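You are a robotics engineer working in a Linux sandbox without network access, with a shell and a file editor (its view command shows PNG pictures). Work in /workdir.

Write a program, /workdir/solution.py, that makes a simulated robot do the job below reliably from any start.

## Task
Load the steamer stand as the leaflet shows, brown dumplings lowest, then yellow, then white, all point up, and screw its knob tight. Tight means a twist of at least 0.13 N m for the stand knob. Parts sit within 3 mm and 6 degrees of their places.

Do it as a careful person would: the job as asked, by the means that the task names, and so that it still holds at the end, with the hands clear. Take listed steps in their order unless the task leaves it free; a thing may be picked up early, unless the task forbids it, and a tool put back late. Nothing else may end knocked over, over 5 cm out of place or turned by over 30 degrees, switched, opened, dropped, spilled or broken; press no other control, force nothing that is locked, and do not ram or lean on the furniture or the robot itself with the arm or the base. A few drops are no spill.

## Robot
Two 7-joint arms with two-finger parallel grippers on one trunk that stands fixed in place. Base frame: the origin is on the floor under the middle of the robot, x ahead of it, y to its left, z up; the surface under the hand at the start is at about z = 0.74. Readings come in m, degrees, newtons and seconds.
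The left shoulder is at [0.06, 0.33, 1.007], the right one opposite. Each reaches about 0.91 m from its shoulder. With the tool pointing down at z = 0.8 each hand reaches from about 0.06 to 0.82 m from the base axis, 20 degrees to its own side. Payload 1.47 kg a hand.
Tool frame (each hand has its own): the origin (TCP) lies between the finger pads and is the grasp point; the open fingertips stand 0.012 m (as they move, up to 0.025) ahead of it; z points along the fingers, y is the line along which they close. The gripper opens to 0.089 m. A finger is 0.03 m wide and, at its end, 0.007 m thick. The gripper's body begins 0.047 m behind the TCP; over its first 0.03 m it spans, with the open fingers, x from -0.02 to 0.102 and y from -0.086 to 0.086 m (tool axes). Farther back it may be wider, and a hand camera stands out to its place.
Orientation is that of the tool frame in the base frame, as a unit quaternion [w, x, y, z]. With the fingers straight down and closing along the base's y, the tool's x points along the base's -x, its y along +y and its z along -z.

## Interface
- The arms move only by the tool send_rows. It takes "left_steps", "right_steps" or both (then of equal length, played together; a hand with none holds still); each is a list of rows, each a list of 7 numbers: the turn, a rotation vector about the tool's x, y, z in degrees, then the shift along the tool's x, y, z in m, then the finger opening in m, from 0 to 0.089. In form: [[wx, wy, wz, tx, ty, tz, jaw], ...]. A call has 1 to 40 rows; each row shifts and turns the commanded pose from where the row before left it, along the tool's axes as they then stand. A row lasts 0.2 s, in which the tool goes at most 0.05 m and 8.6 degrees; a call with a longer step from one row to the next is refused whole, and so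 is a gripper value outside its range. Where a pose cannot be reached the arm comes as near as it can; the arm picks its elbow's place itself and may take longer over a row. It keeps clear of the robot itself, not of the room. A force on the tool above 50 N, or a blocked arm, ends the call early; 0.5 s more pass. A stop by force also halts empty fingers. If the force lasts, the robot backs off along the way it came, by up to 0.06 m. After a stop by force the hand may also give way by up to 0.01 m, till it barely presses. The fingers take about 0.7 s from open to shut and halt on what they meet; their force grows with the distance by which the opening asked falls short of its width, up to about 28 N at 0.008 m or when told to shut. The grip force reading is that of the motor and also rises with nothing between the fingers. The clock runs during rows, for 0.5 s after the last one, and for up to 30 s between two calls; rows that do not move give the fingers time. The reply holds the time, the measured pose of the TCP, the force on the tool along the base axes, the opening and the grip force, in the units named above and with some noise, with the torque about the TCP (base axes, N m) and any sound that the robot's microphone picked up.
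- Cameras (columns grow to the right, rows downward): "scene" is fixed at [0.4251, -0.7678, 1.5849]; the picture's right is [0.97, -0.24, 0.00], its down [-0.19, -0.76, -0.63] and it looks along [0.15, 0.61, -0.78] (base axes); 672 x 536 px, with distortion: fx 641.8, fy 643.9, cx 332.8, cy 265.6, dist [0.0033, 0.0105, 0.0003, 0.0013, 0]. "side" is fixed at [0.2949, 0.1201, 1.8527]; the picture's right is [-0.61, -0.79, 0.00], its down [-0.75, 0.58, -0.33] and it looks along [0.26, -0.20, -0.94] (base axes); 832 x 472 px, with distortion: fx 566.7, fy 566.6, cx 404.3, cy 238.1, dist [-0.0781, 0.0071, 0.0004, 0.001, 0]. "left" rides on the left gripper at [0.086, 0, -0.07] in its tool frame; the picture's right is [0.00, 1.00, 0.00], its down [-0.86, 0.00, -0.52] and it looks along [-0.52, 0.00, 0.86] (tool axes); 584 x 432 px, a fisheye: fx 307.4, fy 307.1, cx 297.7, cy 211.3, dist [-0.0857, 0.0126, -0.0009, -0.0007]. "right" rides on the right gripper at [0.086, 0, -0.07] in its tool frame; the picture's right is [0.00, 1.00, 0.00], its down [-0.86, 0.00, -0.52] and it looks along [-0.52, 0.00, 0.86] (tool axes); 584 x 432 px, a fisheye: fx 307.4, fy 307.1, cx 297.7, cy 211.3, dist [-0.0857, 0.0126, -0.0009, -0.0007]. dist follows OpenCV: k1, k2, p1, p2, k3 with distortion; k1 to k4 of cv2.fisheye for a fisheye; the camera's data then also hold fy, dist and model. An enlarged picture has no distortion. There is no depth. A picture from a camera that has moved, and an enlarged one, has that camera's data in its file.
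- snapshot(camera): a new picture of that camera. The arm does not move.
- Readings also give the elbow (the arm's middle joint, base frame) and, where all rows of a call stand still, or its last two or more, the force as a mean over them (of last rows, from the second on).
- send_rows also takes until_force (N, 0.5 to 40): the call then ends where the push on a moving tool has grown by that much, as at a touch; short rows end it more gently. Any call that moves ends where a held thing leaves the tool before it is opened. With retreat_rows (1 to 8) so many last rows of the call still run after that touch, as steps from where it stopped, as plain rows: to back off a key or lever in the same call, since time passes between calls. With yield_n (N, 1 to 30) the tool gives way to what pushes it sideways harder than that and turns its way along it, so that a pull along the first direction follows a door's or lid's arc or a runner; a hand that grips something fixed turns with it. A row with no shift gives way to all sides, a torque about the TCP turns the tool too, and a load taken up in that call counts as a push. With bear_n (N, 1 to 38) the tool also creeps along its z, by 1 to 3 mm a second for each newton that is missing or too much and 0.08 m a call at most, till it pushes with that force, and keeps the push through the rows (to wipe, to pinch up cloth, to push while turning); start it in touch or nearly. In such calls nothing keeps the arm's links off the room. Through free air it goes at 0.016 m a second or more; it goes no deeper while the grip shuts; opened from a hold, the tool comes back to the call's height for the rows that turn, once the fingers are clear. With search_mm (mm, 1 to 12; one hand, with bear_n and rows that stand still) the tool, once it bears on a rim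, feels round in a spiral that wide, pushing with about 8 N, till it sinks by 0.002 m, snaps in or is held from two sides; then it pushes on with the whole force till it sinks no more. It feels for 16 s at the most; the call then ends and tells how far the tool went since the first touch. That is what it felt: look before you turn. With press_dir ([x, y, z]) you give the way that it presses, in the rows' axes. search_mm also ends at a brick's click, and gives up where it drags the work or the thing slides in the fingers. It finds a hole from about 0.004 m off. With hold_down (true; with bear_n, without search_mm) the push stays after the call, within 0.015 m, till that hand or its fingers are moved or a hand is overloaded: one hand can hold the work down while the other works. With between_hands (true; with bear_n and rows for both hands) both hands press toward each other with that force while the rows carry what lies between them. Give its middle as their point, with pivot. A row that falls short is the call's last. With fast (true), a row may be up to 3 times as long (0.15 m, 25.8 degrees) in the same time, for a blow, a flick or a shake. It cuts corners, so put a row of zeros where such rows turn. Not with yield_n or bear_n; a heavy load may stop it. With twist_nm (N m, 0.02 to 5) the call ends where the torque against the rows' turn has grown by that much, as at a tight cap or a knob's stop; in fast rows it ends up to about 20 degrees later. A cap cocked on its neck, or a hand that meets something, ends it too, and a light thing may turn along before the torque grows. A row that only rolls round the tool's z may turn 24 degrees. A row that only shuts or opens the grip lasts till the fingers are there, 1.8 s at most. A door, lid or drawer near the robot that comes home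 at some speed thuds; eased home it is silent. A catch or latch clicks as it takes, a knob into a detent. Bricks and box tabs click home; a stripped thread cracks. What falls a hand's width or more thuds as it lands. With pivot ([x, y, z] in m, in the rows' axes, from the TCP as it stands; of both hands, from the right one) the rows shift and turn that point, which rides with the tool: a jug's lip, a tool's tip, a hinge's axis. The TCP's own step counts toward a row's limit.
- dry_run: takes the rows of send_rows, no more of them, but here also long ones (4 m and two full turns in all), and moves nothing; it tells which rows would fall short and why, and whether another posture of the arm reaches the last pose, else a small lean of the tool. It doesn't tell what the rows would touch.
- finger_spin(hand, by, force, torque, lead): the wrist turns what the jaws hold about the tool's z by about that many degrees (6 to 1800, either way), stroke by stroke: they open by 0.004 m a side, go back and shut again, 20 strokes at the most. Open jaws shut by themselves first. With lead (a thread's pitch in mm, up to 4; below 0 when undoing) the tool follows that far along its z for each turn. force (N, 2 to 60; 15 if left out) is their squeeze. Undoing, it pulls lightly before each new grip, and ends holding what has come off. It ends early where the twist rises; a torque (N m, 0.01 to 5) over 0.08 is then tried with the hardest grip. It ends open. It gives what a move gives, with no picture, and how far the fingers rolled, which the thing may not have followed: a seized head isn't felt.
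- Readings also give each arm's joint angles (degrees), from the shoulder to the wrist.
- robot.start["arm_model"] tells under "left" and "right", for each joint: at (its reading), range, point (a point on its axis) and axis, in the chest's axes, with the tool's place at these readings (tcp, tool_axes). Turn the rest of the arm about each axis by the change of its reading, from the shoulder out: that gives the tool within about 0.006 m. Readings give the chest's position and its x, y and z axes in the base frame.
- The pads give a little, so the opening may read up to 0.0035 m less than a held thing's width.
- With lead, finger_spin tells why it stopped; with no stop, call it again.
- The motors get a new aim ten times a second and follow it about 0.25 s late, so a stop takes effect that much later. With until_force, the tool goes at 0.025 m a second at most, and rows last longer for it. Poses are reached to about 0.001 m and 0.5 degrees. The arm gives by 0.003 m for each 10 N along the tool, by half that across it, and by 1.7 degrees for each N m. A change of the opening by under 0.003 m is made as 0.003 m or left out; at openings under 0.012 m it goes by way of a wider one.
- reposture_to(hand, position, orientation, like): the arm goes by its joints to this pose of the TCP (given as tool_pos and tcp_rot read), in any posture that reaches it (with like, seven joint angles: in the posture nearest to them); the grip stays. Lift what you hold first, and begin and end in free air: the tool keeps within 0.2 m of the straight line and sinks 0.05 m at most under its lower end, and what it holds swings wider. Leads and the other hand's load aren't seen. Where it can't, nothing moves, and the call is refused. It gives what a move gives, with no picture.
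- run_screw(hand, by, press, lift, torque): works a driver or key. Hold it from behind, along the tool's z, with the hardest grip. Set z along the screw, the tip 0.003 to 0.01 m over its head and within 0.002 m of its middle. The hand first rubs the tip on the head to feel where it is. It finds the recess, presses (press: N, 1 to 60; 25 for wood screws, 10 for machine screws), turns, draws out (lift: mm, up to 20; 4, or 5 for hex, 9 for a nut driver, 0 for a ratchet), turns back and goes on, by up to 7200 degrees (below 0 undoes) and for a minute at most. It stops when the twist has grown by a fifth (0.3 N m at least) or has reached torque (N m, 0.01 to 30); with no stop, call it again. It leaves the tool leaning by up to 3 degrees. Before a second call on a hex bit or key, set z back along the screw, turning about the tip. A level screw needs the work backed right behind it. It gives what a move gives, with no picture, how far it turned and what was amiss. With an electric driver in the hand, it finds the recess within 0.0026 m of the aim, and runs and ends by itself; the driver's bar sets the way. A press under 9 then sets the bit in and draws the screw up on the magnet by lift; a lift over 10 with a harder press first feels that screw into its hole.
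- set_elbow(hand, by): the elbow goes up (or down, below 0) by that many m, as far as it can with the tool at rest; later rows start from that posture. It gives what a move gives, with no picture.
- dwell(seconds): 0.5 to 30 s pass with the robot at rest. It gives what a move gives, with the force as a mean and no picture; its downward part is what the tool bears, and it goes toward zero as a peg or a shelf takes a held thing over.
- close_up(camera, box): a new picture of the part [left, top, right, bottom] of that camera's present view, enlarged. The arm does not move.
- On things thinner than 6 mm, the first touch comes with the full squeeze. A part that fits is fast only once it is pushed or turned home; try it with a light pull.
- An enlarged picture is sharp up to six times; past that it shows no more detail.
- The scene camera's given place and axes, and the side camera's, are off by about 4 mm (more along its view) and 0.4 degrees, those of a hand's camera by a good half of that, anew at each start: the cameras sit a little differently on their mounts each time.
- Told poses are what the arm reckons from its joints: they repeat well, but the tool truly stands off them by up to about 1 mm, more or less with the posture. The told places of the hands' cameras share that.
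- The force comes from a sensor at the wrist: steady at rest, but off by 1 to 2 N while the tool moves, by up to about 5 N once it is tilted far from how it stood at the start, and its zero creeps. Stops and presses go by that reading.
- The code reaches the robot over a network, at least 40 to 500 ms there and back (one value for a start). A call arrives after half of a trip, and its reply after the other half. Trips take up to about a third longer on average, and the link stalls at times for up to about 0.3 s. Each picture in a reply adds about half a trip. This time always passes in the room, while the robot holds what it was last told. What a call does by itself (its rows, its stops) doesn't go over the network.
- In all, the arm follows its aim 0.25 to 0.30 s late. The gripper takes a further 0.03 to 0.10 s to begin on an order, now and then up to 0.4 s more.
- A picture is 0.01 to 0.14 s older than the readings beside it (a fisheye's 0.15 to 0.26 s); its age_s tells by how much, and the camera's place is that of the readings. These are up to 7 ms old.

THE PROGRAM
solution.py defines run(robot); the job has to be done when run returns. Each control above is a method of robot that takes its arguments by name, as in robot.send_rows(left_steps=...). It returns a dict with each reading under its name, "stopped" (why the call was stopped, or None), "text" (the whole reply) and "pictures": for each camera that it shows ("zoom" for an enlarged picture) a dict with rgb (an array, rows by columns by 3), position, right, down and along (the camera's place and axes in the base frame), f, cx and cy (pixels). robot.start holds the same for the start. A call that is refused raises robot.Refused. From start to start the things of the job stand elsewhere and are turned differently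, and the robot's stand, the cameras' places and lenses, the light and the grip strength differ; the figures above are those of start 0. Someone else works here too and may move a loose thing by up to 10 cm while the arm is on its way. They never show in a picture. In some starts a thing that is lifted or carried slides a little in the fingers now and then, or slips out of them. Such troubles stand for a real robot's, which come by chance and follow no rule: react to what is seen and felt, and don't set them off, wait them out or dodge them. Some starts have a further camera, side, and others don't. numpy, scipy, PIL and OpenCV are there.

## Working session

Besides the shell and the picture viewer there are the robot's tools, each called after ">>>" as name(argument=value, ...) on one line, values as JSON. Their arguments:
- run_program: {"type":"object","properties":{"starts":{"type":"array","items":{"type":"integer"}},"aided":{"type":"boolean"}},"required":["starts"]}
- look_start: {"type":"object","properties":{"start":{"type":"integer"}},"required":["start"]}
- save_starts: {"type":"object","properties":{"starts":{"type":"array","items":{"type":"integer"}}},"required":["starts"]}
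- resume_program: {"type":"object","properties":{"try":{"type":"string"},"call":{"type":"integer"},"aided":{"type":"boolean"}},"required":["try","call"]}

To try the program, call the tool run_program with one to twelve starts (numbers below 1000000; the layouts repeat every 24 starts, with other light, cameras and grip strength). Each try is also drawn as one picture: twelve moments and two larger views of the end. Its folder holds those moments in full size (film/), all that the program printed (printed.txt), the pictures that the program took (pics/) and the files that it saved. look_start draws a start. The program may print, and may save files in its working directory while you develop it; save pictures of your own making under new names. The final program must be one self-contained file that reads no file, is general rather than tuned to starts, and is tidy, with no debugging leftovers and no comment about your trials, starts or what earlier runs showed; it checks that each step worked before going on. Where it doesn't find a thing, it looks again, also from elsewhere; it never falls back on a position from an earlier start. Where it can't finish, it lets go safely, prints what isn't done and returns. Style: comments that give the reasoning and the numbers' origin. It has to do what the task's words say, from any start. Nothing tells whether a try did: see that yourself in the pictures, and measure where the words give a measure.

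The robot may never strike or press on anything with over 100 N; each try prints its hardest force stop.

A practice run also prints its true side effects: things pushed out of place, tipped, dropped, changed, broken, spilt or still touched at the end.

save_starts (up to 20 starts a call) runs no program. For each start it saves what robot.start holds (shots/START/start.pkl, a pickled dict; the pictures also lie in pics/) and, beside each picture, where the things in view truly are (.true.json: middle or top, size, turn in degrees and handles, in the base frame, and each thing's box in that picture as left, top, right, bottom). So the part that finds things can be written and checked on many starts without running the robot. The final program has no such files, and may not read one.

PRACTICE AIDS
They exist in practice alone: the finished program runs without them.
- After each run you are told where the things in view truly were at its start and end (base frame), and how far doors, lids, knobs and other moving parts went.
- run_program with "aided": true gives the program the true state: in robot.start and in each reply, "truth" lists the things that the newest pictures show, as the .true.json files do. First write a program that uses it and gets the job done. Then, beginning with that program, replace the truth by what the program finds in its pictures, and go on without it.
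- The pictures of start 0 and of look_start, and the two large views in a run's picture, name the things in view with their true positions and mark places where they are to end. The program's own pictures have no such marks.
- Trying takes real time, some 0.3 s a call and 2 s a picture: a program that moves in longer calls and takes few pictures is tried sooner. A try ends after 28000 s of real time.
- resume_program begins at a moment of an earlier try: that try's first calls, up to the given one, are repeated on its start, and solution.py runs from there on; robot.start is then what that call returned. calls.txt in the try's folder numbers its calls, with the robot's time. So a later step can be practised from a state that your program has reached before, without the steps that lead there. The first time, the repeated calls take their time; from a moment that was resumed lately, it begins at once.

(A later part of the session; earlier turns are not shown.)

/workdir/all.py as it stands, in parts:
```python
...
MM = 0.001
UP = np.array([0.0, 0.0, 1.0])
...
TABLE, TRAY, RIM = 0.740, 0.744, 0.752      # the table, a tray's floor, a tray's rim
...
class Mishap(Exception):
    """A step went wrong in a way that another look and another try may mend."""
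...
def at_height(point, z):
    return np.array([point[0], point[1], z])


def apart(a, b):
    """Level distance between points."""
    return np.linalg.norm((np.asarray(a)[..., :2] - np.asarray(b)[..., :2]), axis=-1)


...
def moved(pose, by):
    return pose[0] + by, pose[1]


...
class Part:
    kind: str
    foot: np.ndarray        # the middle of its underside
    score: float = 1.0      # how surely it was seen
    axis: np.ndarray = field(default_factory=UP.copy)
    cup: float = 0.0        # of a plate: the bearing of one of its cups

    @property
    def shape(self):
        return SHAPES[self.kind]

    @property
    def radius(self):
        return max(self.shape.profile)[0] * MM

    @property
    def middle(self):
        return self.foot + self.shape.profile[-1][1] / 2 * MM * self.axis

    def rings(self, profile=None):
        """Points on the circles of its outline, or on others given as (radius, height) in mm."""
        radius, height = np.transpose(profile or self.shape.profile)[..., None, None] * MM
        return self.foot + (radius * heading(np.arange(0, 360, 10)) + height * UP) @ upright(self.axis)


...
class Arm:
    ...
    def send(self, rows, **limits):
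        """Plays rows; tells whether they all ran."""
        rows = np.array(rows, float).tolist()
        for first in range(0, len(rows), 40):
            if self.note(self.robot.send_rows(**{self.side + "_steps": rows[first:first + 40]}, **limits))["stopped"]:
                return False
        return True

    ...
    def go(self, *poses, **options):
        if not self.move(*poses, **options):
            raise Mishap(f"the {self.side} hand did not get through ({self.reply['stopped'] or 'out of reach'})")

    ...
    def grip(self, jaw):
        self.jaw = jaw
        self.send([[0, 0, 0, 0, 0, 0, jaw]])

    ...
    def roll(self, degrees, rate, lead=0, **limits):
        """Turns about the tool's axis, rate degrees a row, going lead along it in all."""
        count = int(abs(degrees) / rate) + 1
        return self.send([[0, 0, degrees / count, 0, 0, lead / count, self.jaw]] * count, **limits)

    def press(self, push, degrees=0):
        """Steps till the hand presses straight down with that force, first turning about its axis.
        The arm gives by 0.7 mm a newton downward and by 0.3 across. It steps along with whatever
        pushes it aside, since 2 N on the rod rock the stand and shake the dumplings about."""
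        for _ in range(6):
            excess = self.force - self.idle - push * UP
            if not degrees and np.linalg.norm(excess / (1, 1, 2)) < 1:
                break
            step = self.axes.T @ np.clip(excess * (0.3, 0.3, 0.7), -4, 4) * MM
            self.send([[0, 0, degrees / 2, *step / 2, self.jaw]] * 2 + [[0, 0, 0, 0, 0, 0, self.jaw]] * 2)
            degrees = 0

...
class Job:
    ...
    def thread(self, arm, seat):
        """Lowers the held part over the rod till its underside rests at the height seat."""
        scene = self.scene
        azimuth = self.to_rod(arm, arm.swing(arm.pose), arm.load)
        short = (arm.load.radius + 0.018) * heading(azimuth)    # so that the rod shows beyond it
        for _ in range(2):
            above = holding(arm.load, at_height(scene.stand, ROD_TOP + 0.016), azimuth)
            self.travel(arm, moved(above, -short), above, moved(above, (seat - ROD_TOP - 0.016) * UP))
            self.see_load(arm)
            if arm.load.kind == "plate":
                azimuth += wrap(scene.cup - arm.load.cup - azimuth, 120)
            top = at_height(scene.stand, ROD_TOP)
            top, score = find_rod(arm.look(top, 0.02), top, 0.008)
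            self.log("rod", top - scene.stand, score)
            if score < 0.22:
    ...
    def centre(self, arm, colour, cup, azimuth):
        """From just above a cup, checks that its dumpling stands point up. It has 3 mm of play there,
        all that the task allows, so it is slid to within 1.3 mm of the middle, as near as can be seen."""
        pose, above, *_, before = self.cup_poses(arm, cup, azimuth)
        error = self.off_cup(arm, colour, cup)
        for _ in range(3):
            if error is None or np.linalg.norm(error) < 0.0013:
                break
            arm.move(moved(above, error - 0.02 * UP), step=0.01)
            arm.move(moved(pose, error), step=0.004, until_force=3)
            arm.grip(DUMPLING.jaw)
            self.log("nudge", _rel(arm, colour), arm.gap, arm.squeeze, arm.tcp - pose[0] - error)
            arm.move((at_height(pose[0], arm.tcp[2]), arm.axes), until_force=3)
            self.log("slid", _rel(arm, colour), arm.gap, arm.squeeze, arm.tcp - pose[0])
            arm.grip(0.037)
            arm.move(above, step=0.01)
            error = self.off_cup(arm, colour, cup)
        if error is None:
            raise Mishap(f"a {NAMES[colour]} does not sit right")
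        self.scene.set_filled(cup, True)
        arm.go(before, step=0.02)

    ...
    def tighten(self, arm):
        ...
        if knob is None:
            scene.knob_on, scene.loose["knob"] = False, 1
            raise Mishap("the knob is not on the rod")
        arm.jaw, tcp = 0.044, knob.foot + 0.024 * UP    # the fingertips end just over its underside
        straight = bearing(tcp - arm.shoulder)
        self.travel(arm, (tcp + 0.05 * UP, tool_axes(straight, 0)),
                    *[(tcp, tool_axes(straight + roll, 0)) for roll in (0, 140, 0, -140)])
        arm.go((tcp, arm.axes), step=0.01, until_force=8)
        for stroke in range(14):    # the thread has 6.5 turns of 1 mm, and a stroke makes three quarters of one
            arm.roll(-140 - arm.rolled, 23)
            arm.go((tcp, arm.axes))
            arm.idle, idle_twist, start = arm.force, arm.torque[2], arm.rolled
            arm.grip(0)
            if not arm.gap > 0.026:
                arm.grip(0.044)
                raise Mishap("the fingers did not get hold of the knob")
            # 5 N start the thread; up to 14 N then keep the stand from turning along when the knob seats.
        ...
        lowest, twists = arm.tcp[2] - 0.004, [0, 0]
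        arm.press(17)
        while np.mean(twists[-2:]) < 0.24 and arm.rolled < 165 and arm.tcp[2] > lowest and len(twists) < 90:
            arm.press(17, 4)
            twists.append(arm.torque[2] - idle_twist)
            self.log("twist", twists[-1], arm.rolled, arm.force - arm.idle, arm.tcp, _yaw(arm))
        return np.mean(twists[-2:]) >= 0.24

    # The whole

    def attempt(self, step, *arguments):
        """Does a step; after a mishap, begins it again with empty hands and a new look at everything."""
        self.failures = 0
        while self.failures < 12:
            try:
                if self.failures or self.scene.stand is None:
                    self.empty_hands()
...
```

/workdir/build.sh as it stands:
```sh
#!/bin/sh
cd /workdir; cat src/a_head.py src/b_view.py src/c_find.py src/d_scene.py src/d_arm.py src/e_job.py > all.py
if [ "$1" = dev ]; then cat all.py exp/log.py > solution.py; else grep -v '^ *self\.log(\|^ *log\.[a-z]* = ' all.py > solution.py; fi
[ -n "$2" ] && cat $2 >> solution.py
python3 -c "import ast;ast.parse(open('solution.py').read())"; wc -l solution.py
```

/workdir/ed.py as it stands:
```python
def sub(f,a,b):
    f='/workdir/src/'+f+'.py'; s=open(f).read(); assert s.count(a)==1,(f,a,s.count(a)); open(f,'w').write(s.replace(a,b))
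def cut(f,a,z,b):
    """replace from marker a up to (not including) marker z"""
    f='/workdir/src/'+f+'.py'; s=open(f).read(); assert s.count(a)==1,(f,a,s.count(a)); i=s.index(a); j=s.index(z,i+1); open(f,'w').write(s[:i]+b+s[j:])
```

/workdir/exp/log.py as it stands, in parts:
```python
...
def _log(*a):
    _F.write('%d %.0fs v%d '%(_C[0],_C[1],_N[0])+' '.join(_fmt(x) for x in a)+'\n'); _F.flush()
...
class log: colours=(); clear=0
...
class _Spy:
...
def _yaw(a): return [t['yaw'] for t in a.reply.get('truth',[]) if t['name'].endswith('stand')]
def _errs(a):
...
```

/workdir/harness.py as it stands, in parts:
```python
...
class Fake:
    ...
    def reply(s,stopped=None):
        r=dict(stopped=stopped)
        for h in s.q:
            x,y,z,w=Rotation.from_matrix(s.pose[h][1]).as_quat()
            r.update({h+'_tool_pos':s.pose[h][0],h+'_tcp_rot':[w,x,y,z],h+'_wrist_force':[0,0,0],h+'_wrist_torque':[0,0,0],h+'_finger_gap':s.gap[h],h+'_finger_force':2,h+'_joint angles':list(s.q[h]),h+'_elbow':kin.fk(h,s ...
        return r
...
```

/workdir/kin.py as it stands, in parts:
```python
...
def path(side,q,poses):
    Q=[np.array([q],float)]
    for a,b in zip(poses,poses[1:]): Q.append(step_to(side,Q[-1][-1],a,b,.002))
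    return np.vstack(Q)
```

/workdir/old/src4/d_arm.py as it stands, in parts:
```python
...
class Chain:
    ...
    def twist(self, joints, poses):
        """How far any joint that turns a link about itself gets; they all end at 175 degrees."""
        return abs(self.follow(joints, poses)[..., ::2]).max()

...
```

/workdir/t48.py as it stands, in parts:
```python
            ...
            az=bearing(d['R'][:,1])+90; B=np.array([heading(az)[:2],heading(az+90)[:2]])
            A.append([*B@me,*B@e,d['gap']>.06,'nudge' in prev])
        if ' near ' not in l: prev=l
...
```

```bash
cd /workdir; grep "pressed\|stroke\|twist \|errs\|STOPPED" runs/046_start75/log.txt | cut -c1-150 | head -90
```

```text
119 211s v22 STOPPED stopped in row 3 (right hand): the held thing left the tool; the commanded pose is now the  measured one
189 342s v37 STOPPED stopped in row 3 (right hand): the held thing left the tool; the commanded pose is now the  measured one
377 662s v75 STOPPED stopped in row 1 (right hand): the held thing left the tool; the commanded pose is now the  measured one
496 860s v96 STOPPED stopped in row 1 (right hand): the held thing left the tool; the commanded pose is now the  measured one
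661 1136s v128 pressed [-0.8000 0.3000 4.9] [0.0003 0.0003 -0.0002]
662 1141s v128 stroke 126.3 0.0297 [-0.5000 2.1 5.8] 0.0300 0.0000 [-94.0] [0.0001 0.0010 -0.0005]
666 1148s v128 errs b0.4 b2.5 b0.2 w1.2 w1.7 w1.1 y0.3 y2.0 y1.1
672 1159s v128 pressed [-0.7000 0.1000 6.6] [0.0002 0.0004 0.0000]
673 1164s v128 stroke 127.7 0.0297 [-1.9000 -0.1000 8.2] 0.0200 0.0100 [-94.0] [0.0001 0.0006 0.0002]
677 1170s v128 errs b1.4 b2.5 b0.2 w1.5 w2.2 w1.1 y0.3 y1.4 y0.9
685 1183s v128 pressed [0.5000 -0.1000 9.3] [-0.0001 0.0003 -0.0003]
686 1188s v128 stroke 127.6 0.0297 [-0.1000 1.2000 8.7] 0.0300 0.0000 [-95.0] [-0.0000 0.0006 -0.0004]
690 1193s v128 errs b1.4 b2.5 b0.2 w1.5 w2.2 w1.1 y0.3 y1.4 y0.9
699 1208s v128 pressed [-0.5000 0.3000 10.5] [0.0004 0.0002 -0.0002]
700 1214s v128 stroke 127.7 0.0297 [-2.0 0.0000 12.2] 0.0300 0.0100 [-95.0] [0.0001 0.0010 -0.0006]
704 1219s v128 errs b1.8 b2.5 b0.2 w1.5 w2.2 w2.0 y1.2 y0.6 y0.3
713 1235s v128 pressed [0.6000 0.8000 12.7] [0.0008 -0.0003 0.0001]
714 1238s v128 stroke 127.2 0.0297 [-1.8000 0.9000 13.3] 0.0300 0.0000 [-95.0] [0.0002 0.0012 -0.0003]
721 1250s v128 errs b1.2 b1.5 b0.9 w0.8 w2.2 w2.0 y1.2 y0.6 y0.3
730 1266s v128 pressed [0.3000 0.4000 14.1] [0.0007 -0.0003 -0.0002]
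731 1270s v128 stroke 126.3 0.0297 [-1.6000 1.1000 14.2] 0.0300 0.0000 [-95.0] [-0.0000 0.0013 -0.0009]
738 1280s v128 errs b1.2 b2.6 b0.2 w0.3 w0.8 w2.0 y0.3 y1.5 y0.7
745 1292s v128 pressed [-0.6000 -0.4000 13.3] [-0.0009 -0.0002 0.0004]
746 1297s v128 stroke 126.9 0.0297 [-1.1000 -1.1000 13.7] 0.0300 0.0000 [-94.0] [-0.0005 -0.0007 -0.0004]
752 1306s v128 errs b0.4 b2.5 b0.2 w0.3 w1.6 w2.0 y0.4 y1.6 y0.2
760 1320s v128 pressed [0.3000 -0.5000 12.6] [-0.0000 -0.0008 -0.0000]
761 1325s v128 stroke 126.5 0.0297 [-0.4000 1.8000 14.0] 0.0400 0.0100 [-94.0] [-0.0006 0.0004 -0.0004]
768 1336s v128 errs b1.4 b2.5 b0.2 w1.5 w2.2 w1.1 y0.3 y1.4 y0.3
776 1349s v128 pressed [0.1000 0.3000 13.7] [-0.0003 -0.0009 0.0007]
777 1351s v128 STOPPED stopped in row 3 (right hand): the torque grew by the amount asked; the commanded pose is  now the measured one
777 1351s v128 stroke -100.9 0.0297 [-0.3000 -0.1000 -0.1000] -0.0800 0.0000 [-94.0] [-0.0005 -0.0011 0.0005]
783 1360s v128 twist 0.1400 -97.5 [-0.2000 0.5000 16.0] [0.5533 -0.0244 0.9094] [-94.0]
785 1363s v128 twist 0.0400 -93.7 [-0.3000 0.4000 16.3] [0.5531 -0.0243 0.9087] [-94.0]
787 1366s v128 twist 0.0300 -89.7 [-0.7000 0.1000 17.4] [0.5528 -0.0240 0.9076] [-94.0]
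792 1374s v128 twist 0.0100 -85.8 [-0.2000 -0.2000 16.5] [0.5530 -0.0240 0.9033] [-94.0]
798 1383s v128 errs b0.4 b2.5 b0.2 w1.5 w1.8 w1.4 y0.3 y2.0 y0.7
806 1395s v128 pressed [-0.1000 -0.9000 13.6] [0.0008 -0.0005 0.0002]
807 1396s v128 STOPPED stopped in row 2 (right hand): the torque grew by the amount asked; the commanded pose is  now the measured one
807 1396s v128 stroke -135.0 0.0291 [-0.2000 0.4000 0.1000] -0.1300 0.0000 [-94.0] [0.0006 -0.0004 0.0003]
819 1415s v128 twist 0.0200 -131.2 [1.8000 1.5000 15.5] [0.5543 -0.0238 0.9093] [-94.0]
824 1422s v128 twist 0.0500 -127.3 [-0.3000 -0.4000 16.3] [0.5543 -0.0238 0.9091] [-94.0]
826 1426s v128 twist 0.1000 -123.8 [-0.2000 -0.2000 16.4] [0.5543 -0.0239 0.9089] [-94.0]
827 1427s v128 twist 0.2500 -120.2 [-0.4000 0.7000 16.2] [0.5542 -0.0240 0.9088] [-94.0]
830 1432s v128 twist 0.1000 -115.9 [-0.4000 -0.4000 16.6] [0.5539 -0.0245 0.9088] [-94.0]
832 1435s v128 twist 0.1100 -112.4 [-0.6000 -0.1000 16.5] [0.5540 -0.0241 0.9066] [-94.0]
834 1438s v128 twist 0.1000 -108.6 [-0.4000 -0.7000 16.7] [0.5537 -0.0242 0.9045] [-94.0]
840 1449s v128 errs b1.2 b2.6 b1.2 w0.6 w1.8 w1.5 y0.3 y0.6 y1.3
849 1462s v128 pressed [-1.0000 -0.4000 13.8] [-0.0001 -0.0003 -0.0002]
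850 1463s v128 STOPPED stopped in row 2 (right hand): the torque grew by the amount asked; the commanded pose is  now the measured one
850 1463s v128 stroke -138.2 0.0291 [-1.1000 -0.6000 0.1000] -0.1100 0.0000 [-91.0] [-0.0005 -0.0005 -0.0003]
861 1480s v128 twist 0.0800 -134.8 [0.8000 0.4000 16.4] [0.5530 -0.0241 0.9081] [-91.0]
867 1490s v128 twist 0.0300 -130.8 [-1.2000 -0.6000 17.2] [0.5532 -0.0239 0.9045] [-91.0]
874 1500s v128 errs b1.5 b2.4 b0.6 w1.6 w2.4 w0.8 y0.5 y1.4 y1.3
881 1510s v128 pressed [0.0000 -0.4000 13.1] [-0.0008 -0.0005 -0.0003]
882 1511s v128 STOPPED stopped in row 2 (right hand): the torque grew by the amount asked; the commanded pose is  now the measured one
882 1511s v128 stroke -138.3 0.0291 [-1.8000 -0.6000 0.2000] -0.0900 0.0000 [-89.0] [-0.0016 -0.0007 -0.0018]
891 1525s v128 twist 0.1000 -135.0 [0.7000 0.0000 16.8] [0.5528 -0.0241 0.9062] [-89.0]
897 1534s v128 twist 0.0400 -130.7 [-1.0000 -0.9000 17.4] [0.5526 -0.0238 0.9035] [-90.0]
899 1537s v128 twist 0.0100 -126.6 [-0.3000 0.2000 15.2] [0.5523 -0.0239 0.8993] [-90.0]
905 1546s v128 errs b0.8 b2.3 b0.3 w0.5 w0.7 w1.9 y0.2 y1.5 y0.6
912 1556s v128 pressed [0.3000 0.1000 12.8] [-0.0001 -0.0001 -0.0002]
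913 1557s v128 STOPPED stopped in row 2 (right hand): the torque grew by the amount asked; the commanded pose is  now the measured one
913 1557s v128 stroke -138.7 0.0291 [-2.2 -0.3000 0.3000] -0.0900 -0.0100 [-88.0] [-0.0009 -0.0001 -0.0010]
920 1568s v128 twist 0.1500 -135.0 [0.2000 -0.5000 16.0] [0.5532 -0.0232 0.9071] [-88.0]
922 1571s v128 twist 0.0900 -131.1 [-0.5000 0.1000 16.8] [0.5527 -0.0232 0.9057] [-88.0]
925 1576s v128 twist 0.0200 -127.4 [-0.7000 0.1000 16.9] [0.5525 -0.0232 0.9032] [-88.0]
932 1587s v128 errs b1.2 b2.1 b0.5 w0.8 w1.9 w0.7 y0.6 y1.3 y0.6
939 1597s v128 pressed [0.3000 -0.1000 13.5] [0.0002 -0.0004 0.0001]
940 1598s v128 STOPPED stopped in row 2 (right hand): the torque grew by the amount asked; the commanded pose is  now the measured one
940 1598s v128 stroke -138.8 0.0291 [-1.7000 -0.6000 -0.2000] -0.0700 -0.0100 [-87.0] [-0.0009 -0.0004 -0.0014]
951 1615s v128 twist 0.0200 -135.1 [-0.8000 -0.9000 16.9] [0.5535 -0.0237 0.9059] [-87.0]
952 1617s v128 twist 0.1300 -131.5 [-0.3000 0.3000 15.8] [0.5533 -0.0235 0.9043] [-87.0]
954 1620s v128 twist 0.0600 -127.5 [-0.3000 0.1000 16.7] [0.5530 -0.0233 0.9025] [-87.0]
961 1632s v128 errs b1.9 b2.0 b0.9 w1.5 w1.0 w0.7 y0.2 y1.2 y1.2
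1010 1720s v140 pressed [0.0000 0.9000 4.8] [0.0003 0.0010 -0.0007]
1011 1720s v140 STOPPED stopped in row 2 (right hand): the torque grew by the amount asked; the commanded pose is  now the measured one
1011 1720s v140 stroke -130.1 0.0291 [-2.3 -1.5000 1.6000] -0.0400 0.0000 [-88.0] [0.0006 -0.0008 -0.0011]
1019 1733s v140 twist 0.1200 -126.4 [-0.7000 -0.6000 16.6] [0.5531 -0.0256 0.9128] [-88.0]
1021 1736s v140 twist 0.1300 -122.6 [0.2000 -0.8000 17.7] [0.5528 -0.0254 0.9112] [-88.0]
1025 1743s v140 twist 0.0700 -119.1 [0.3000 -0.3000 17.8] [0.5525 -0.0254 0.9093] [-88.0]
1031 1752s v140 errs b1.0 b1.2 b1.7 w1.3 w1.3 w1.4 y1.5 y0.5 y1.2
1039 1764s v140 pressed [-0.6000 -0.6000 6.9] [0.0002 -0.0007 -0.0007]
1040 1765s v140 STOPPED stopped in row 2 (right hand): the torque grew by the amount asked; the commanded pose is  now the measured one
1040 1765s v140 stroke -138.0 0.0297 [-1.3000 0.4000 0.2000] -0.0800 0.0000 [-83.0] [-0.0005 0.0004 -0.0010]
1047 1776s v140 twist 0.1900 -134.6 [0.6000 0.4000 15.8] [0.5516 -0.0246 0.9129] [-83.0]
1048 1777s v140 twist 0.2400 -130.8 [-0.4000 0.2000 15.6] [0.5515 -0.0247 0.9122] [-83.0]
1050 1780s v140 twist 0.1300 -126.8 [-0.8000 -0.3000 18.0] [0.5514 -0.0246 0.9107] [-83.0]
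1052 1784s v140 twist 0.1100 -123.1 [0.2000 0.7000 16.8] [0.5512 -0.0245 0.9094] [-83.0]
1059 1794s v140 errs b1.6 b2.1 b1.5 w1.1 w1.8 w1.3 y1.3 y0.9 y0.9
1066 1804s v140 pressed [0.4000 -0.8000 8.4] [-0.0000 -0.0000 0.0005]
```

```bash
cd /workdir && grep "pressed\|stroke\|twist \|errs" runs/046_start77/log.txt | cut -c1-150 | tail -32; python3 t48.py '046_*'
```

```text
648 978s v114 pressed [0.2000 -0.1000 12.7] [-0.0006 0.0003 -0.0009]
649 982s v114 stroke 119.9 0.0296 [1.2000 1.8000 15.7] 0.0400 0.0100 [-8.0] [-0.0008 -0.0002 -0.0015]
655 990s v114 errs b0.8 b1.2 b0.6 w0.2 w1.7 w0.5 y0.2 y1.2 y0.6
663 1003s v114 pressed [-0.3000 -0.3000 12.6] [-0.0007 -0.0004 -0.0004]
664 1007s v114 stroke 119.6 0.0296 [2.2 1.3000 15.4] 0.0400 0.0100 [-8.0] [0.0001 0.0005 -0.0011]
671 1016s v114 errs b0.6 b1.3 b1.2 w0.6 w2.1 w0.9 y0.2 y1.2 y1.1
680 1030s v114 pressed [-0.7000 1.1000 15.4] [-0.0011 -0.0004 -0.0003]
681 1034s v114 stroke 119.7 0.0291 [0.9000 1.9000 17.3] 0.0300 0.0100 [-8.0] [-0.0005 0.0002 -0.0007]
688 1045s v114 errs b0.6 b1.3 b1.2 w0.6 w2.1 w0.4 y1.3 y1.5 y0.6
695 1057s v114 pressed [0.2000 -0.1000 12.8] [-0.0009 -0.0001 -0.0006]
696 1059s v114 stroke -66.2 0.0296 [-0.4000 0.4000 -0.1000] -0.0200 0.0200 [-8.0] [-0.0011 0.0000 -0.0008]
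707 1074s v114 twist -0.0200 -62.9 [-1.4000 0.7000 16.9] [0.5929 0.1078 0.9085] [-8.0]
710 1078s v114 twist 0.0100 -59.2 [0.9000 -0.4000 17.2] [0.5929 0.1078 0.9084] [-8.0]
711 1080s v114 twist 0.1200 -55.2 [-0.4000 -0.2000 15.9] [0.5929 0.1078 0.9083] [-8.0]
717 1088s v114 twist 0.0200 -51.4 [-2.2 1.5000 18.3] [0.5930 0.1078 0.9082] [-8.0]
723 1096s v114 twist 0.0300 -47.6 [1.8000 -1.1000 15.6] [0.5929 0.1079 0.9081] [-8.0]
729 1104s v114 twist 0.0300 -44.1 [1.5000 -1.0000 15.3] [0.5929 0.1080 0.9081] [-8.0]
730 1106s v114 twist 0.2000 -40.5 [0.1000 0.6000 17.5] [0.5929 0.1080 0.9080] [-8.0]
733 1110s v114 twist 0.1000 -36.3 [-0.5000 -0.6000 16.3] [0.5930 0.1081 0.9077] [-8.0]
739 1119s v114 twist 0.0700 -32.6 [-1.2000 0.4000 17.9] [0.5930 0.1079 0.9074] [-9.0]
742 1123s v114 twist 0.1000 -29.0 [-0.1000 -0.6000 16.3] [0.5926 0.1080 0.9065] [-9.0]
748 1131s v114 twist 0.0200 -24.8 [0.6000 -0.4000 16.4] [0.5929 0.1082 0.9056] [-9.0]
749 1132s v114 twist 0.2400 -21.6 [-0.5000 -0.5000 16.3] [0.5929 0.1083 0.9054] [-9.0]
751 1135s v114 twist 0.1800 -17.7 [-0.1000 -0.4000 16.2] [0.5925 0.1082 0.9050] [-9.0]
755 1141s v114 twist 0.0700 -13.6 [0.2000 -0.7000 16.5] [0.5928 0.1085 0.9042] [-9.0]
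760 1147s v114 errs b0.6 b1.0 b1.0 w0.8 w1.9 w0.3 y1.3 y1.2 y0.3
769 1160s v114 pressed [-0.9000 -0.3000 13.6] [-0.0007 -0.0004 -0.0010]
770 1160s v114 stroke -130.9 0.0291 [-1.2000 1.8000 0.2000] -0.0500 0.0000 [-3.0] [-0.0011 0.0006 -0.0022]
778 1172s v114 twist 0.1300 -127.1 [0.2000 0.3000 17.3] [0.5930 0.1083 0.9071] [-3.0]
779 1173s v114 twist 0.3100 -123.6 [0.3000 0.6000 17.5] [0.5930 0.1083 0.9071] [-3.0]
780 1174s v114 twist 0.3300 -120.0 [-0.6000 0.0000 16.0] [0.5934 0.1082 0.9067] [-3.0]
787 1185s v114 errs b0.7 b1.3 b0.9 w0.6 w1.2 w0.9 y1.3 y1.7 y0.5
first 49 true mean [ 0.26 -0.14] std [0.84 0.95] meas-true [0.   0.02] [0.53 0.63]
nudged 0 true mean [nan nan] std [nan nan] meas-true [nan nan] [nan nan]
final 27 true mean [ 0.21 -0.25] std [0.98 0.85] meas-true [0.33 0.39] [1.07 1.5 ]
[]/workdir/t48.py:21: RuntimeWarning: Mean of empty slice.
  a=A[s]; print(name,len(a),'true mean',a[:,2:4].mean(0).round(2),'std',a[:,2:4].std(0).round(2),'meas-true',(a[:,:2]-a[:,2:4]).mean(0).round(2),(a[:,:2]-a[:,2:4]).std(0).round(2))
numpy/_core/_methods.py:136: RuntimeWarning: invalid value encountered in divide
  ret = um.true_divide(
numpy/_core/_methods.py:222: RuntimeWarning: Degrees of freedom <= 0 for slice
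  ret = _var(a, axis=axis, dtype=dtype, out=out, ddof=ddof,
numpy/_core/_methods.py:180: RuntimeWarning: invalid value encountered in divide
  arrmean = um.true_divide(arrmean, div, out=arrmean,
numpy/_core/_methods.py:211: RuntimeWarning: invalid value encountered in divide
  ret = um.true_divide(
```

```bash
cd /workdir
sed -i "s/'nudge' in prev/'slid' in prev/" t48.py; python3 t48.py '046_*' 2>/dev/null; python3 t47.py '046_*' | cut -c1-230; grep -h " nudge \| slid " runs/046_start7*/log.txt | cut -c1-120 | head -50
```

```text
first 40 true mean [ 0.24 -0.03] std [0.86 0.91] meas-true [-0.03  0.01] [0.54 0.56]
nudged 9 true mean [ 0.35 -0.65] std [0.74 0.93] meas-true [0.13 0.06] [0.43 0.86]
final 27 true mean [ 0.21 -0.25] std [0.98 0.85] meas-true [0.33 0.39] [1.07 1.5 ]
[[0.3, -0.3, -0.6, 0.3], [0.7, -0.3, 1.2, -2.4], [1.1, -1.0, 1.3, -0.7], [1.1, -1.0, 0.7, -1.5], [1.0, -1.3, 0.7, -1.5], [0.3, -0.4, -0.1, -0.1], [-0.2, -0.5, 0.1, -0.4], [0.6, -0.4, 0.8, 0.7], [-0.5, -0.2, -0.9, -0.3]]
runs/046_start74
   ('b', -1) end [ 1.7 -0.4] 023_off_:-1,1 024_fetc:-1,1 025_see_:-1,1 026_see_:-1,1 046_off_:-1,0 066_see_:-1,0 086_see_:-1,0 106_off_:-1,0 126_surv:-0,1
   ('b', 1) end [ 2.3 -1.1] 027_off_:1,1 028_see_:1,1 029_off_:1,1 030_off_:1,1 049_surv:1,1 068_off_:1,1 087_off_:1,1 106_off_:1,1 125_surv:0,0
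   ('y', 0) end [ 2.1 -1.4] 061_off_:2,0 062_fetc:2,0 063_see_:2,0 064_see_:2,0 077_thre:2,0 090_look:2,0 103_see_:2,0 116_thre:2,0 129_see_:2,-2 142_tigh:3,-2
   ('y', 1) end [ 2.9 -3.4] 065_off_:0,-1 066_see_:0,-1 067_off_:0,-1 068_off_:0,-1 081_see_:0,-1 094_surv:0,-1 107_off_:0,-1 120_surv:-1,-2 133_surv:2,-3
   ('w', -1) end [-2.4  1.2] 082_off_:-1,0 083_off_:1,2 084_fetc:1,2 085_see_:1,2 093_surv:1,2 101_fetc:1,2 109_see_:1,2 117_see_:1,2 125_surv:2,0
   ('w', 0) end [ 2.8 -1.4] 087_off_:1,-2 088_fetc:1,-2 089_look:1,-2 090_look:1,-2 099_surv:1,-2 108_off_:1,-2 117_see_:1,-1 126_surv:1,-2 135_surv:3,-0
   ('w', 1) end [ 0.8 -2.1] 104_off_:-1,2 105_see_:-1,2 106_off_:-1,2 107_off_:-1,2 113_thre:-1,2 119_surv:-2,2 125_surv:-2,2 131_surv:1,-3 137_surv:1,-3
runs/046_start75
   ('b', 0) end [ 1.6 -2.6] 018_off_:-1,1 019_off_:-1,-0 020_off_:-1,1 021_off_:-1,1 060_fetc:-1,1 099_surv:-1,-0 138_surv:-2,0 177_surv:3,-3 216_surv:2,-3
   ('b', -1) end [ 2.7 -2. ] 036_off_:-1,-1 037_fetc:-1,-1 038_surv:-1,-1 039_surv:-1,-1 075_fetc:1,-1 111_fetc:0,-0 147_surv:3,-2 183_surv:1,-2 219_surv:3,-2
   ('b', 1) end [ 0.9 -2.3] 051_off_:0,0 052_see_:0,0 053_off_:0,0 054_off_:0,0 087_thre:0,0 120_off_:-0,-1 153_surv:1,-3 186_surv:2,-2 219_surv:1,-2 252_surv:1,-2
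   ('y', 0) end [ 1.8 -2.3] 070_off_:-0,1 071_fetc:-0,1 072_see_:-0,1 073_see_:-0,1 103_surv:-0,1 133_surv:-1,-0 163_see_:1,-0 193_surv:1,-1 223_surv:2,-2
   ('y', 1) end [ 0.1 -2.8] 078_off_:1,-1 079_see_:1,-1 080_off_:1,-1 081_off_:1,-1 110_off_:1,-1 139_see_:-0,-1 168_surv:1,-1 197_surv:1,-2 226_surv:0,-3
runs/046_start77
   ('w', 0) end [-0.  -1.2] 088_off_:-1,-1 089_fetc:-1,-1 090_see_:-1,-1 091_see_:-1,-1 095_see_:-1,-2 099_off_:-1,-1 103_off_:-1,-1 107_fetc:-1,-2 111_see_:-1,-2
27 mean [ 0.15 -0.02  0.78 -1.21  0.7  -1.  ] std [0.83 0.89 1.23 1.13 1.29 1.21]
[1.1 1.1 1.2 1.3 1.3 1.4 1.5 1.5 1.6 1.6 1.7 1.7 2.3 2.3]
[2.  2.  2.1 2.4 2.5 2.7 2.8 2.8 2.9 3.1 3.2 3.3 3.7 3.8]
91 161s v18 nudge (-0.7 0.1 4.0) tilt0 0.0288 0.8000 [0.0002 -0.0006 0.0008]
92 162s v18 slid (0.2 0.8 4.7) tilt1 0.0288 0.8000 [-0.0005 0.0008 0.0001]
417 701s v82 nudge (1.0 -0.2 4.9) tilt1 0.0288 1.3000 [0.0003 -0.0004 -0.0001]
418 703s v82 slid (1.2 -0.2 4.9) tilt1 0.0288 0.9000 [0.0005 -0.0000 -0.0001]
89 161s v18 nudge (-0.9 1.1 5.0) tilt0 0.0288 0.1000 [-0.0002 0.0002 -0.0002]
90 162s v18 slid (-0.8 0.9 5.0) tilt0 0.0288 0.2000 [0.0003 -0.0010 -0.0002]
96 170s v19 nudge (-0.9 0.2 4.7) tilt0 0.0291 0.2000 [0.0003 0.0008 0.0001]
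97 172s v19 slid (-0.9 0.2 4.7) tilt0 0.0291 0.6000 [0.0002 -0.0007 0.0001]
103 180s v20 nudge (-0.4 0.5 4.4) tilt0 0.0297 0.0000 [-0.0003 0.0009 0.0004]
104 181s v20 slid (-0.4 0.5 4.4) tilt0 0.0297 0.1000 [-0.0005 -0.0006 0.0004]
112 182s v22 nudge (-2.0 0.5 4.9) tilt0 0.0291 0.4000 [0.0004 0.0001 -0.0001]
113 184s v22 slid (-1.6 -0.1 4.7) tilt0 0.0291 1.0000 [0.0000 0.0000 0.0001]
343 521s v69 nudge (-1.5 -0.3 4.7) tilt0 0.0296 0.6000 [0.0002 0.0006 0.0000]
344 522s v69 slid (-2.3 0.2 5.0) tilt0 0.0296 0.2000 [0.0004 0.0001 -0.0003]
362 542s v76 nudge (0.6 -0.8 4.6) tilt0 0.0296 0.5000 [0.0006 -0.0002 0.0001]
363 544s v76 slid (1.1 -0.1 4.7) tilt0 0.0296 0.4000 [0.0001 -0.0001 0.0000]
493 740s v96 nudge (-1.6 -0.3 5.1) tilt0 0.0296 0.4000 [0.0002 -0.0000 -0.0003]
494 742s v96 slid (-1.3 -0.1 5.0) tilt0 0.0296 0.7000 [-0.0006 0.0005 -0.0002]
```

```bash
cd /workdir && for d in runs/0{38,39,40,44}_*; do echo -n "$d "; grep " load .*<knob" $d/log.txt | head -1 | cut -d' ' -f5,6 | tr '\n' ' '; grep " twists " $d/log.txt | tail -1 | sed 's/.*twists//' | sed 's/00\b//g' | cut -c1-170; done; grep -h "MISHAP" -B5 runs/046_start75/log.txt | grep -v "near\|KEY" | head -24 | cut -c1-170
```

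```text
runs/038_start28 0.0296 28.0  [0 0 0.10 0.10 0.14 0.14 0.14 0.16 0.19 0.21 0.24 0.28] [-4.0 2.6 18.7]
runs/038_start30 0.0295 28.1  [0 0 0.09 0.09 0.09 0.09 0.11 0.14 0.15 0.19 0.21 0.24 0.27] [-2.5 0.40 17.2]
runs/038_start31 0.0295 27.5  [0 0 0.06 0.09 0.10 0.03 0.07 0.09 0.11 0.11 0.15 0.19 0.20 0.28] [-2.1 1.90 18.3]
runs/038_start34 0.0295 27.0  [0 0 0.07 0.08 0.07 0.10 0.12 0.13 0.15 0.19 0.17 0.14 0.12 0.20 0.22 0.23 0.23 0.27] [-3.6 1.80 19.9]
runs/039_start26 0.0297 28.5  [0 0 0.06 0.10 0.10 0.14 0.16 0.19 0.19 0.23 0.27] [-2.7 0.20 17.4]
runs/039_start36 0.0296 28.0  [0 0 0.06 0.07 0.10 0.11 0.11 0.05 0.08 0.16 0.18 0.21 0.24 0.24] [-2.5 2.3 19.2]
runs/039_start39 0.0296 27.7  [0 0 0.07 0.08 0.06 0.06 0.09 0.12 0.14 0.15 0.18 0.15 0.19 0.22 0.26] [-0.50 2.3 19.2]
runs/040_start39 0.0299 27.7  [0 0 0.12 0.16 0.17 0.20 0.22 0.27] [-2.9 2.1 18.5] [-76.0]
runs/040_start48 0.0292 24.5  [0 0 0.07 0.08 0.11 0.11 0.08 0.09 0.10 0.12 0.14 0.18 0.19 0.22 0.23 0.26] [-3.4 1.20 16.4] [-102.0]
runs/040_start49 0.0296 27.7  [0 0 0.03 0.05 0.08 0.09 0.09 0.07 0.15 0.14 0.16 0.18 0.19 0.23 0.26] [-3.4 1.70 18.8] [-1.0]
runs/040_start53 0.0295 24.3  [0 0 0.11 0.12 0.10 0.07 0.14 0.18 0.21 0.21 0.25 0.21 0.33] [-2.8 2.1 19.3] [-12.0]
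runs/044_start72 0.0296 27.8  [0 0 0.14 0.18 0.19 0.20 0.19 0.27 0.28] [-0.90 -1.60 17.6] [-106.0]
runs/044_start73 0.0301 27.7  [0 0 0.07 0.07 0.07 0.12 0.14 0.13 0.19 0.17 0.20 0.21 0.21 0.25 0.29] [-4.1 2.1 18.8] [-96.0]
runs/044_start74 0.0297 28.2  [0 0 0.10 0.12 0.13 0.21 0.20 0.23 0.23 0.19 0.17 0.13 0.12 0.11 0.16 0.27 0.18 0.22 0.23 0.29] [-0.70 -0.20 12.0] [-1.0]
runs/044_start75 0.0297 20.4  [0 0 0.07 0.10 0.03 0.14 0.17 0.10 0.09 0.17 0.19 0.14 0.16 0.18 0.22 0.13 0.18 0.12 0.13 0.25 0.27] [3.5 1.80 9.9] [-97.0]
runs/044_start76 0.0294 23.5  [0 0 0.08 0.09 0.10 0.14 0.17 0.20 0.22 0.22 0.25 0.29] [-1.80 2.3 18.9] [-78.0]
runs/044_start77 0.0296 28.1  [0 0 0.07 0.11 0.13 0.16 0.17 0.19 0.14 0.20 0.21 0.10 0.15 0.23 0.24 0.27] [-1.10 3.4 18.3] [-13.0]
runs/044_start80 0.0296 28.1  [0 0 0.08 0.10 0.13 0.18 0.17 0.16 0.21 0.14 0.21 0.27] [-1.60 0.90 16.7] [-104.0]
runs/044_start81 0.0292 27.6  [0 0 0.09 0.13 0.11 0.12 0.09 0.19 0.20 0.25 0.25] [-2.3 1.00 19.1] [4.0]
114 202s v22 examine <brown [0.5353 -0.2514 0.7440] s0.69 tilt0.9> | truth brown dumpling [0.1, -1.4, 0.7] tilt 0
117 209s v22 lowered [0.0001 0.0008 0.0002] [1.3000 0.1000 -0.1000]
118 210s v22 closed 0.0300 1.2000
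119 211s v22 STOPPED stopped in row 3 (right hand): the held thing left the tool; the commanded pose is now the  measured one
119 211s v22 gripped [-0.0000 0.0007 0.0004] 0.0300 0.4000
121 214s v22 MISHAP the fingers did not get hold of the brown dumpling
--
184 334s v37 examine <brown [0.7135 -0.1439 0.7400] s0.25 tilt0.0> | truth brown dumpling [-0.5, -1.9, 0.7] tilt 0
187 340s v37 lowered [-0.0002 0.0006 -0.0011] [1.4000 0.8000 0.3000]
188 341s v37 closed 0.0303 1.3000
189 342s v37 STOPPED stopped in row 3 (right hand): the held thing left the tool; the commanded pose is now the  measured one
189 342s v37 gripped [-0.0004 0.0005 -0.0008] 0.0255 11.6
191 345s v37 MISHAP the fingers did not get hold of the brown dumpling
--
491 851s v96 examine <white [0.5350 -0.3216 0.7440] s0.86 tilt0.3> | truth white dumpling [0.1, -1.6, 0.7] tilt 0
494 858s v96 lowered [-0.0001 0.0003 -0.0003] [1.8000 0.8000 0.6000]
495 859s v96 closed 0.0291 10.6
496 860s v96 STOPPED stopped in row 1 (right hand): the held thing left the tool; the commanded pose is now the  measured one
496 860s v96 gripped [0.0010 0.0004 0.0000] 0.0297 0.0000
498 863s v96 MISHAP the fingers did not get hold of the white dumpling
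--
940 1598s v128 stroke -138.8 0.0291 [-1.7000 -0.6000 -0.2000] -0.0700 -0.0100 [-87.0] [-0.0009 -0.0004 -0.0014]
951 1615s v128 twist 0.0200 -135.1 [-0.8000 -0.9000 16.9] [0.5535 -0.0237 0.9059] [-87.0]
952 1617s v128 twist 0.1300 -131.5 [-0.3000 0.3000 15.8] [0.5533 -0.0235 0.9043] [-87.0]
```

```bash
cd /workdir && cat > /tmp/e.py <<'EOF'
import sys; sys.path.insert(0,'/workdir')
from ed import *
cut('d_arm','    def press(self, push, degrees=0):','    @property\n    def rolled','''    def twist(self, degrees, rate, torque):
        """Follows a thread of 1 mm pitch; tells whether it came to resist with that torque."""
        self.roll(degrees, rate, degrees / 360 * MM, twist_nm=torque)
        return "torque" in (self.reply["stopped"] or "")

    def press(self, push):
        """Steps till the hand presses straight down with that force; the arm gives by 0.7 mm a newton
        downward and by 0.2 across. It steps along with whatever pushes it aside, since 2 N on
        the rod rock the stand, which shakes the dumplings about."""
        for _ in range(6):
            excess = self.force - self.idle - push * UP
            if np.linalg.norm(excess) < 1 + 0.05 * push:
                break
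            step = self.axes.T @ np.clip(excess * (0.2, 0.2, 0.7), -4, 4) * MM
            self.send([[0, 0, 0, *step / 2, self.jaw]] * 2 + [[0, 0, 0, 0, 0, 0, self.jaw]] * 2)

''')
cut('e_job','''        for stroke in range(14):''','    # The whole','''        # 0.13 N m are asked for; the thread's friction and the reading's noise take up to 0.05 more.
        seated, enough = False, 0.22
        for stroke in range(16):    # the thread has 6.5 turns, and a stroke makes three quarters of one
            arm.roll(-140 - arm.rolled, 23)
            arm.go((tcp, arm.axes))
            arm.idle, idle_twist, start = arm.force, arm.torque[2], arm.rolled
            arm.grip(0)
            if not arm.gap > 0.026:
                arm.grip(0.044)
                raise Mishap("the fingers did not get hold of the knob")
            # 5 N start the thread. 12 N hold the stand against 0.3 N m, and leave a weak grip as much friction.
            arm.press(12 if seated else min(5 + stroke, 12))
            self.log("pressed", arm.force - arm.idle, arm.tcp - tcp)
            if seated:    # slowly, since a jerk shifts the dumplings; the twist grows by 0.005 N m a degree
                tight = arm.twist(70, 3, enough)
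                seated, enough = arm.torque[2] - idle_twist > 0.06, max(enough - 0.02, 0.18)
            else:
                tight, seated = False, arm.twist(140 - start, 20, 0.08)
            tcp = tcp - (arm.rolled - start) / 360 * MM * UP
            self.log("stroke", seated, tight, arm.rolled - start, arm.gap, arm.force - arm.idle, arm.torque[2], idle_twist, _yaw(arm), arm.tcp - tcp)
            arm.press(0)
            arm.grip(0.044)
            self.log("errs", _errs(arm))
            if tight:
                arm.go(moved(arm.pose, 0.06 * UP))
                return arm.roll(-arm.rolled, 23)
        raise Mishap("the knob does not come tight")

''')
sub('e_job','''        for _ in range(3):
            if error is None or''','''        for _ in range(2):
            if error is None or''')
EOF
python3 /tmp/e.py; cat > exp/tt2.py <<'EOF'

def _knee(job,arm):
    arm.roll(-100,23); arm.go(moved(arm.pose,-.06*UP),step=.01); arm.idle=arm.force; t0=arm.torque[2]; arm.grip(0); arm.press(12); out=[]
    for _ in range(12):
        arm.send([[0,0,1,0,0,0,0]]*2+[[0,0,0,0,0,0,0]]*2); out.append(round(arm.torque[2]-t0,2))
    _log('knee',str([float(v) for v in out]),_yaw(arm),arm.force-arm.idle,_errs(arm)); arm.press(0); arm.grip(.044); arm.go(moved(arm.pose,.06*UP))
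def run(robot):
    st=robot.start
    st['pictures']={h:robot.snapshot(camera=h)['pictures'][h] for h in('left','right')}
    robot=_Spy(robot); job=Job(robot); s=job.scene
    r=robot.snapshot(camera='scene'); T=r['truth']
    s.stand=at_height([t for t in T if t['name'].endswith('stand')][0]['centre'],TABLE)
    s.cup=[t for t in T if t['name'].endswith('plate')][0]['yaw']+90.
    s.plates,s.filled,s.knob_on=3,{0,1,2},True
    s.loose=dict.fromkeys(s.loose,0)
    arm=min(job.arms,key=lambda a:apart(a.shoulder,s.stand)); job.busy=arm
    job.tighten(arm)
    _knee(job,arm)
EOF
./build.sh dev exp/tt2.py; grep -n " knob <" runs/044_start75/log.txt runs/046_start7[457]/log.txt | cut -c1-70 | head
```

```text
1719 solution.py
runs/044_start75/log.txt:271:451 780s v84 knob <knob [0.5527 -0.0235 0
runs/046_start74/log.txt:319:581 971s v118 knob <knob [0.6654 0.0715 0
runs/046_start74/log.txt:399:963 1612s v130 knob <knob [0.6638 0.0748 
runs/046_start74/log.txt:504:1449 2370s v142 knob <knob [0.6634 0.0766
runs/046_start75/log.txt:333:650 1115s v128 knob <knob [0.5537 -0.0234
runs/046_start75/log.txt:409:1001 1702s v140 knob <knob [0.5523 -0.025
runs/046_start75/log.txt:511:1469 2425s v152 knob <knob [0.5577 -0.025
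runs/046_start75/log.txt:613:1919 3119s v164 knob <knob [0.5601 -0.027
runs/046_start75/log.txt:716:2368 3814s v176 knob <knob [0.5630 -0.028
runs/046_start75/log.txt:820:2838 4535s v188 knob <knob [0.5622 -0.029
```

>>> resume_program(try="044_start74", call=513, aided=true)

```text
start 74: the program ran to its end; ended at 1198 s after 179 calls; force stops 0; side effects: none; picture: runs/047_start74/film.png
truly, at the start (base frame, m): steamer stand middle [0.664, 0.07, 0.819], turned -93.0 degrees; steamer plate middle [0.572, 0.327, 0.755], turned -79.0 degrees; brown dumpling middle [0.544, -0.089, 0.759], turned 91.0 degrees; brown dumpling middle [0.63, -0.158, 0.759], turned 131.0 degrees; brown dumpling middle [0.859, -0.194, 0.755], turned 105.0 degrees; spacer sleeve middle [0.527, -0.312, 0.755], turned 91.0 degrees; steamer plate middle [0.693, 0.431, 0.755], turned -79.0 degrees; yellow dumpling middle [0.629, -0.088, 0.759], turned 100.0 degrees; yellow dumpling middle [0.697, -0.238, 0.759], turned 63.0 degrees; yellow dumpling middle [0.546, -0.229, 0.759], turned 180.0 degrees; spacer sleeve middle [0.593, -0.311, 0.755], turned 91.0 degrees; steamer plate middle [0.722, 0.274, 0.755], turned -79.0 degrees; white dumpling middle [0.714, -0.087, 0.759], turned 109.0 degrees; white dumpling middle [0.545, -0.159, 0.759], turned 149.0 degrees; white dumpling middle [0.631, -0.228, 0.759], turned -171.0 degrees; spacer sleeve middle [0.659, -0.311, 0.755], turned 91.0 degrees
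truly, at the end (base frame, m): steamer stand middle [0.666, 0.073, 0.819], turned -97.0 degrees; steamer plate middle [0.666, 0.073, 0.809], turned -122.0 degrees; brown dumpling middle [0.665, 0.11, 0.772], turned 61.0 degrees; brown dumpling middle [0.697, 0.053, 0.772], turned 171.0 degrees; brown dumpling middle [0.634, 0.054, 0.772], turned 117.0 degrees; spacer sleeve middle [0.666, 0.073, 0.787], turned 109.0 degrees; steamer plate middle [0.666, 0.073, 0.765], turned -121.0 degrees; yellow dumpling middle [0.697, 0.053, 0.816], turned 132.0 degrees; yellow dumpling middle [0.667, 0.111, 0.816], turned 57.0 degrees; yellow dumpling middle [0.632, 0.055, 0.816], turned -178.0 degrees; spacer sleeve middle [0.666, 0.073, 0.831], turned 122.0 degrees; steamer plate middle [0.666, 0.073, 0.853], turned -122.0 degrees; white dumpling middle [0.668, 0.111, 0.86], turned 88.0 degrees; white dumpling middle [0.7, 0.054, 0.86], turned -179.0 degrees; white dumpling middle [0.634, 0.056, 0.86], turned -150.0 degrees; spacer sleeve middle [0.666, 0.073, 0.875], turned 108.0 degrees
```

```bash
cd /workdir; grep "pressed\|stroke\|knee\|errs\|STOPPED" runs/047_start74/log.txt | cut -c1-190
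```

```text
16 904s v2 pressed [-0.8000 -0.5000 4.8] [-0.0012 -0.0006 -0.0005]
17 909s v2 stroke False False 255.2 0.0297 [-1.0000 1.2000 4.0] 0.0300 0.0000 [-94.0] [0.0002 0.0001 -0.0007]
24 922s v2 errs b1.1 b1.8 b2.1 w2.3 w0.9 w1.5 y0.4 y0.6 y0.8
30 932s v2 pressed [-0.8000 -0.4000 5.5] [-0.0014 -0.0008 0.0000]
31 937s v2 stroke False False 247.7 0.0297 [2.4 0.2000 5.7] 0.0200 0.0000 [-94.0] [0.0000 0.0005 -0.0001]
37 947s v2 errs b0.4 b1.8 b1.4 w1.9 w1.8 w1.5 y1.3 y1.7 y1.5
44 960s v2 pressed [-0.2000 -0.2000 6.4] [-0.0002 -0.0007 0.0002]
45 964s v2 stroke False False 249.0 0.0293 [1.4000 0.4000 6.8] 0.0200 0.0000 [-95.0] [0.0003 -0.0000 -0.0003]
52 976s v2 errs b1.1 b2.0 b2.0 w2.5 w0.8 w1.7 y0.8 y0.6 y0.9
59 988s v2 pressed [0.1000 -0.5000 8.0] [0.0002 0.0006 -0.0008]
60 992s v2 stroke False False 248.1 0.0293 [-2.7 1.9000 9.8] 0.0300 0.0000 [-96.0] [0.0011 0.0011 -0.0011]
67 1004s v2 errs b1.1 b2.0 b2.0 w2.0 w0.6 w2.0 y0.8 y0.6 y0.9
74 1016s v2 pressed [-0.4000 0.7000 8.2] [-0.0001 0.0002 0.0012]
75 1020s v2 stroke False False 248.6 0.0297 [1.7000 0.5000 9.6] 0.0200 -0.0100 [-96.0] [0.0006 0.0015 0.0006]
82 1032s v2 errs b1.1 b2.8 b2.0 w2.0 w0.6 w1.2 y1.8 y0.6 y0.9
89 1045s v2 pressed [-0.5000 0.4000 9.6] [-0.0001 0.0001 0.0005]
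90 1050s v2 stroke False False 249.1 0.0297 [5.5 1.4000 7.9] 0.0200 -0.0100 [-98.0] [0.0027 0.0027 0.0002]
96 1059s v2 errs b1.3 b2.5 b2.7 w2.5 w0.8 w1.7 y1.5 y0.5 y0.6
104 1072s v2 pressed [-0.5000 0.6000 11.1] [0.0000 0.0005 -0.0005]
105 1077s v2 stroke False False 247.8 0.0297 [2.5 1.3000 10.8] 0.0100 0.0000 [-96.0] [0.0012 0.0023 -0.0009]
110 1084s v2 errs b1.3 b2.5 b2.7 w2.2 w0.8 w1.7 y1.5 y1.1 y0.6
118 1098s v2 pressed [0.0000 0.2000 11.9] [-0.0004 0.0007 0.0001]
119 1104s v2 stroke False False 249.0 0.0293 [-0.2000 2.4 11.5] 0.0300 -0.0100 [-96.0] [0.0005 0.0018 -0.0004]
126 1114s v2 errs b1.1 b1.4 b1.3 w2.2 w0.8 w1.7 y0.8 y1.6 y1.6
134 1128s v2 pressed [1.0000 -0.3000 12.0] [-0.0004 0.0009 -0.0001]
135 1130s v2 STOPPED stopped in row 3 (left hand): the torque grew by the amount asked; the commanded pose is n ow the measured one
135 1130s v2 stroke True False 37.0 0.0297 [-1.1000 0.2000 0.0000] -0.0400 -0.0100 [-96.0] [-0.0009 0.0009 -0.0002]
137 1133s v2 errs b0.8 b0.6 b1.3 w1.2 w0.8 w1.7 y1.7 y1.8 y0.9
145 1144s v2 pressed [-0.3000 0.0000 11.7] [-0.0001 0.0007 -0.0002]
146 1149s v2 STOPPED stopped in row 9 (left hand): the torque grew by the amount asked; the commanded pose is n ow the measured one
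146 1149s v2 stroke False True 22.0 0.0297 [-0.3000 0.3000 0.9000] -0.1400 0.0000 [-96.0] [-0.0004 0.0005 -0.0004]
147 1150s v2 errs b1.1 b1.4 b1.3 w2.5 w0.8 w1.7 y1.7 y1.8 y0.6
169 1186s v2 knee [0.16, 0.21, 0.2, 0.23, 0.22, 0.27, 0.25, 0.29, 0.21, 0.26, 0.18, 0.27] [-97.0] [-2.6 0.2000 11.3] b0.7 b1.7 b2.6 w2.3 w1.4 w2.2 y2.2 y0.8 y1.2
```

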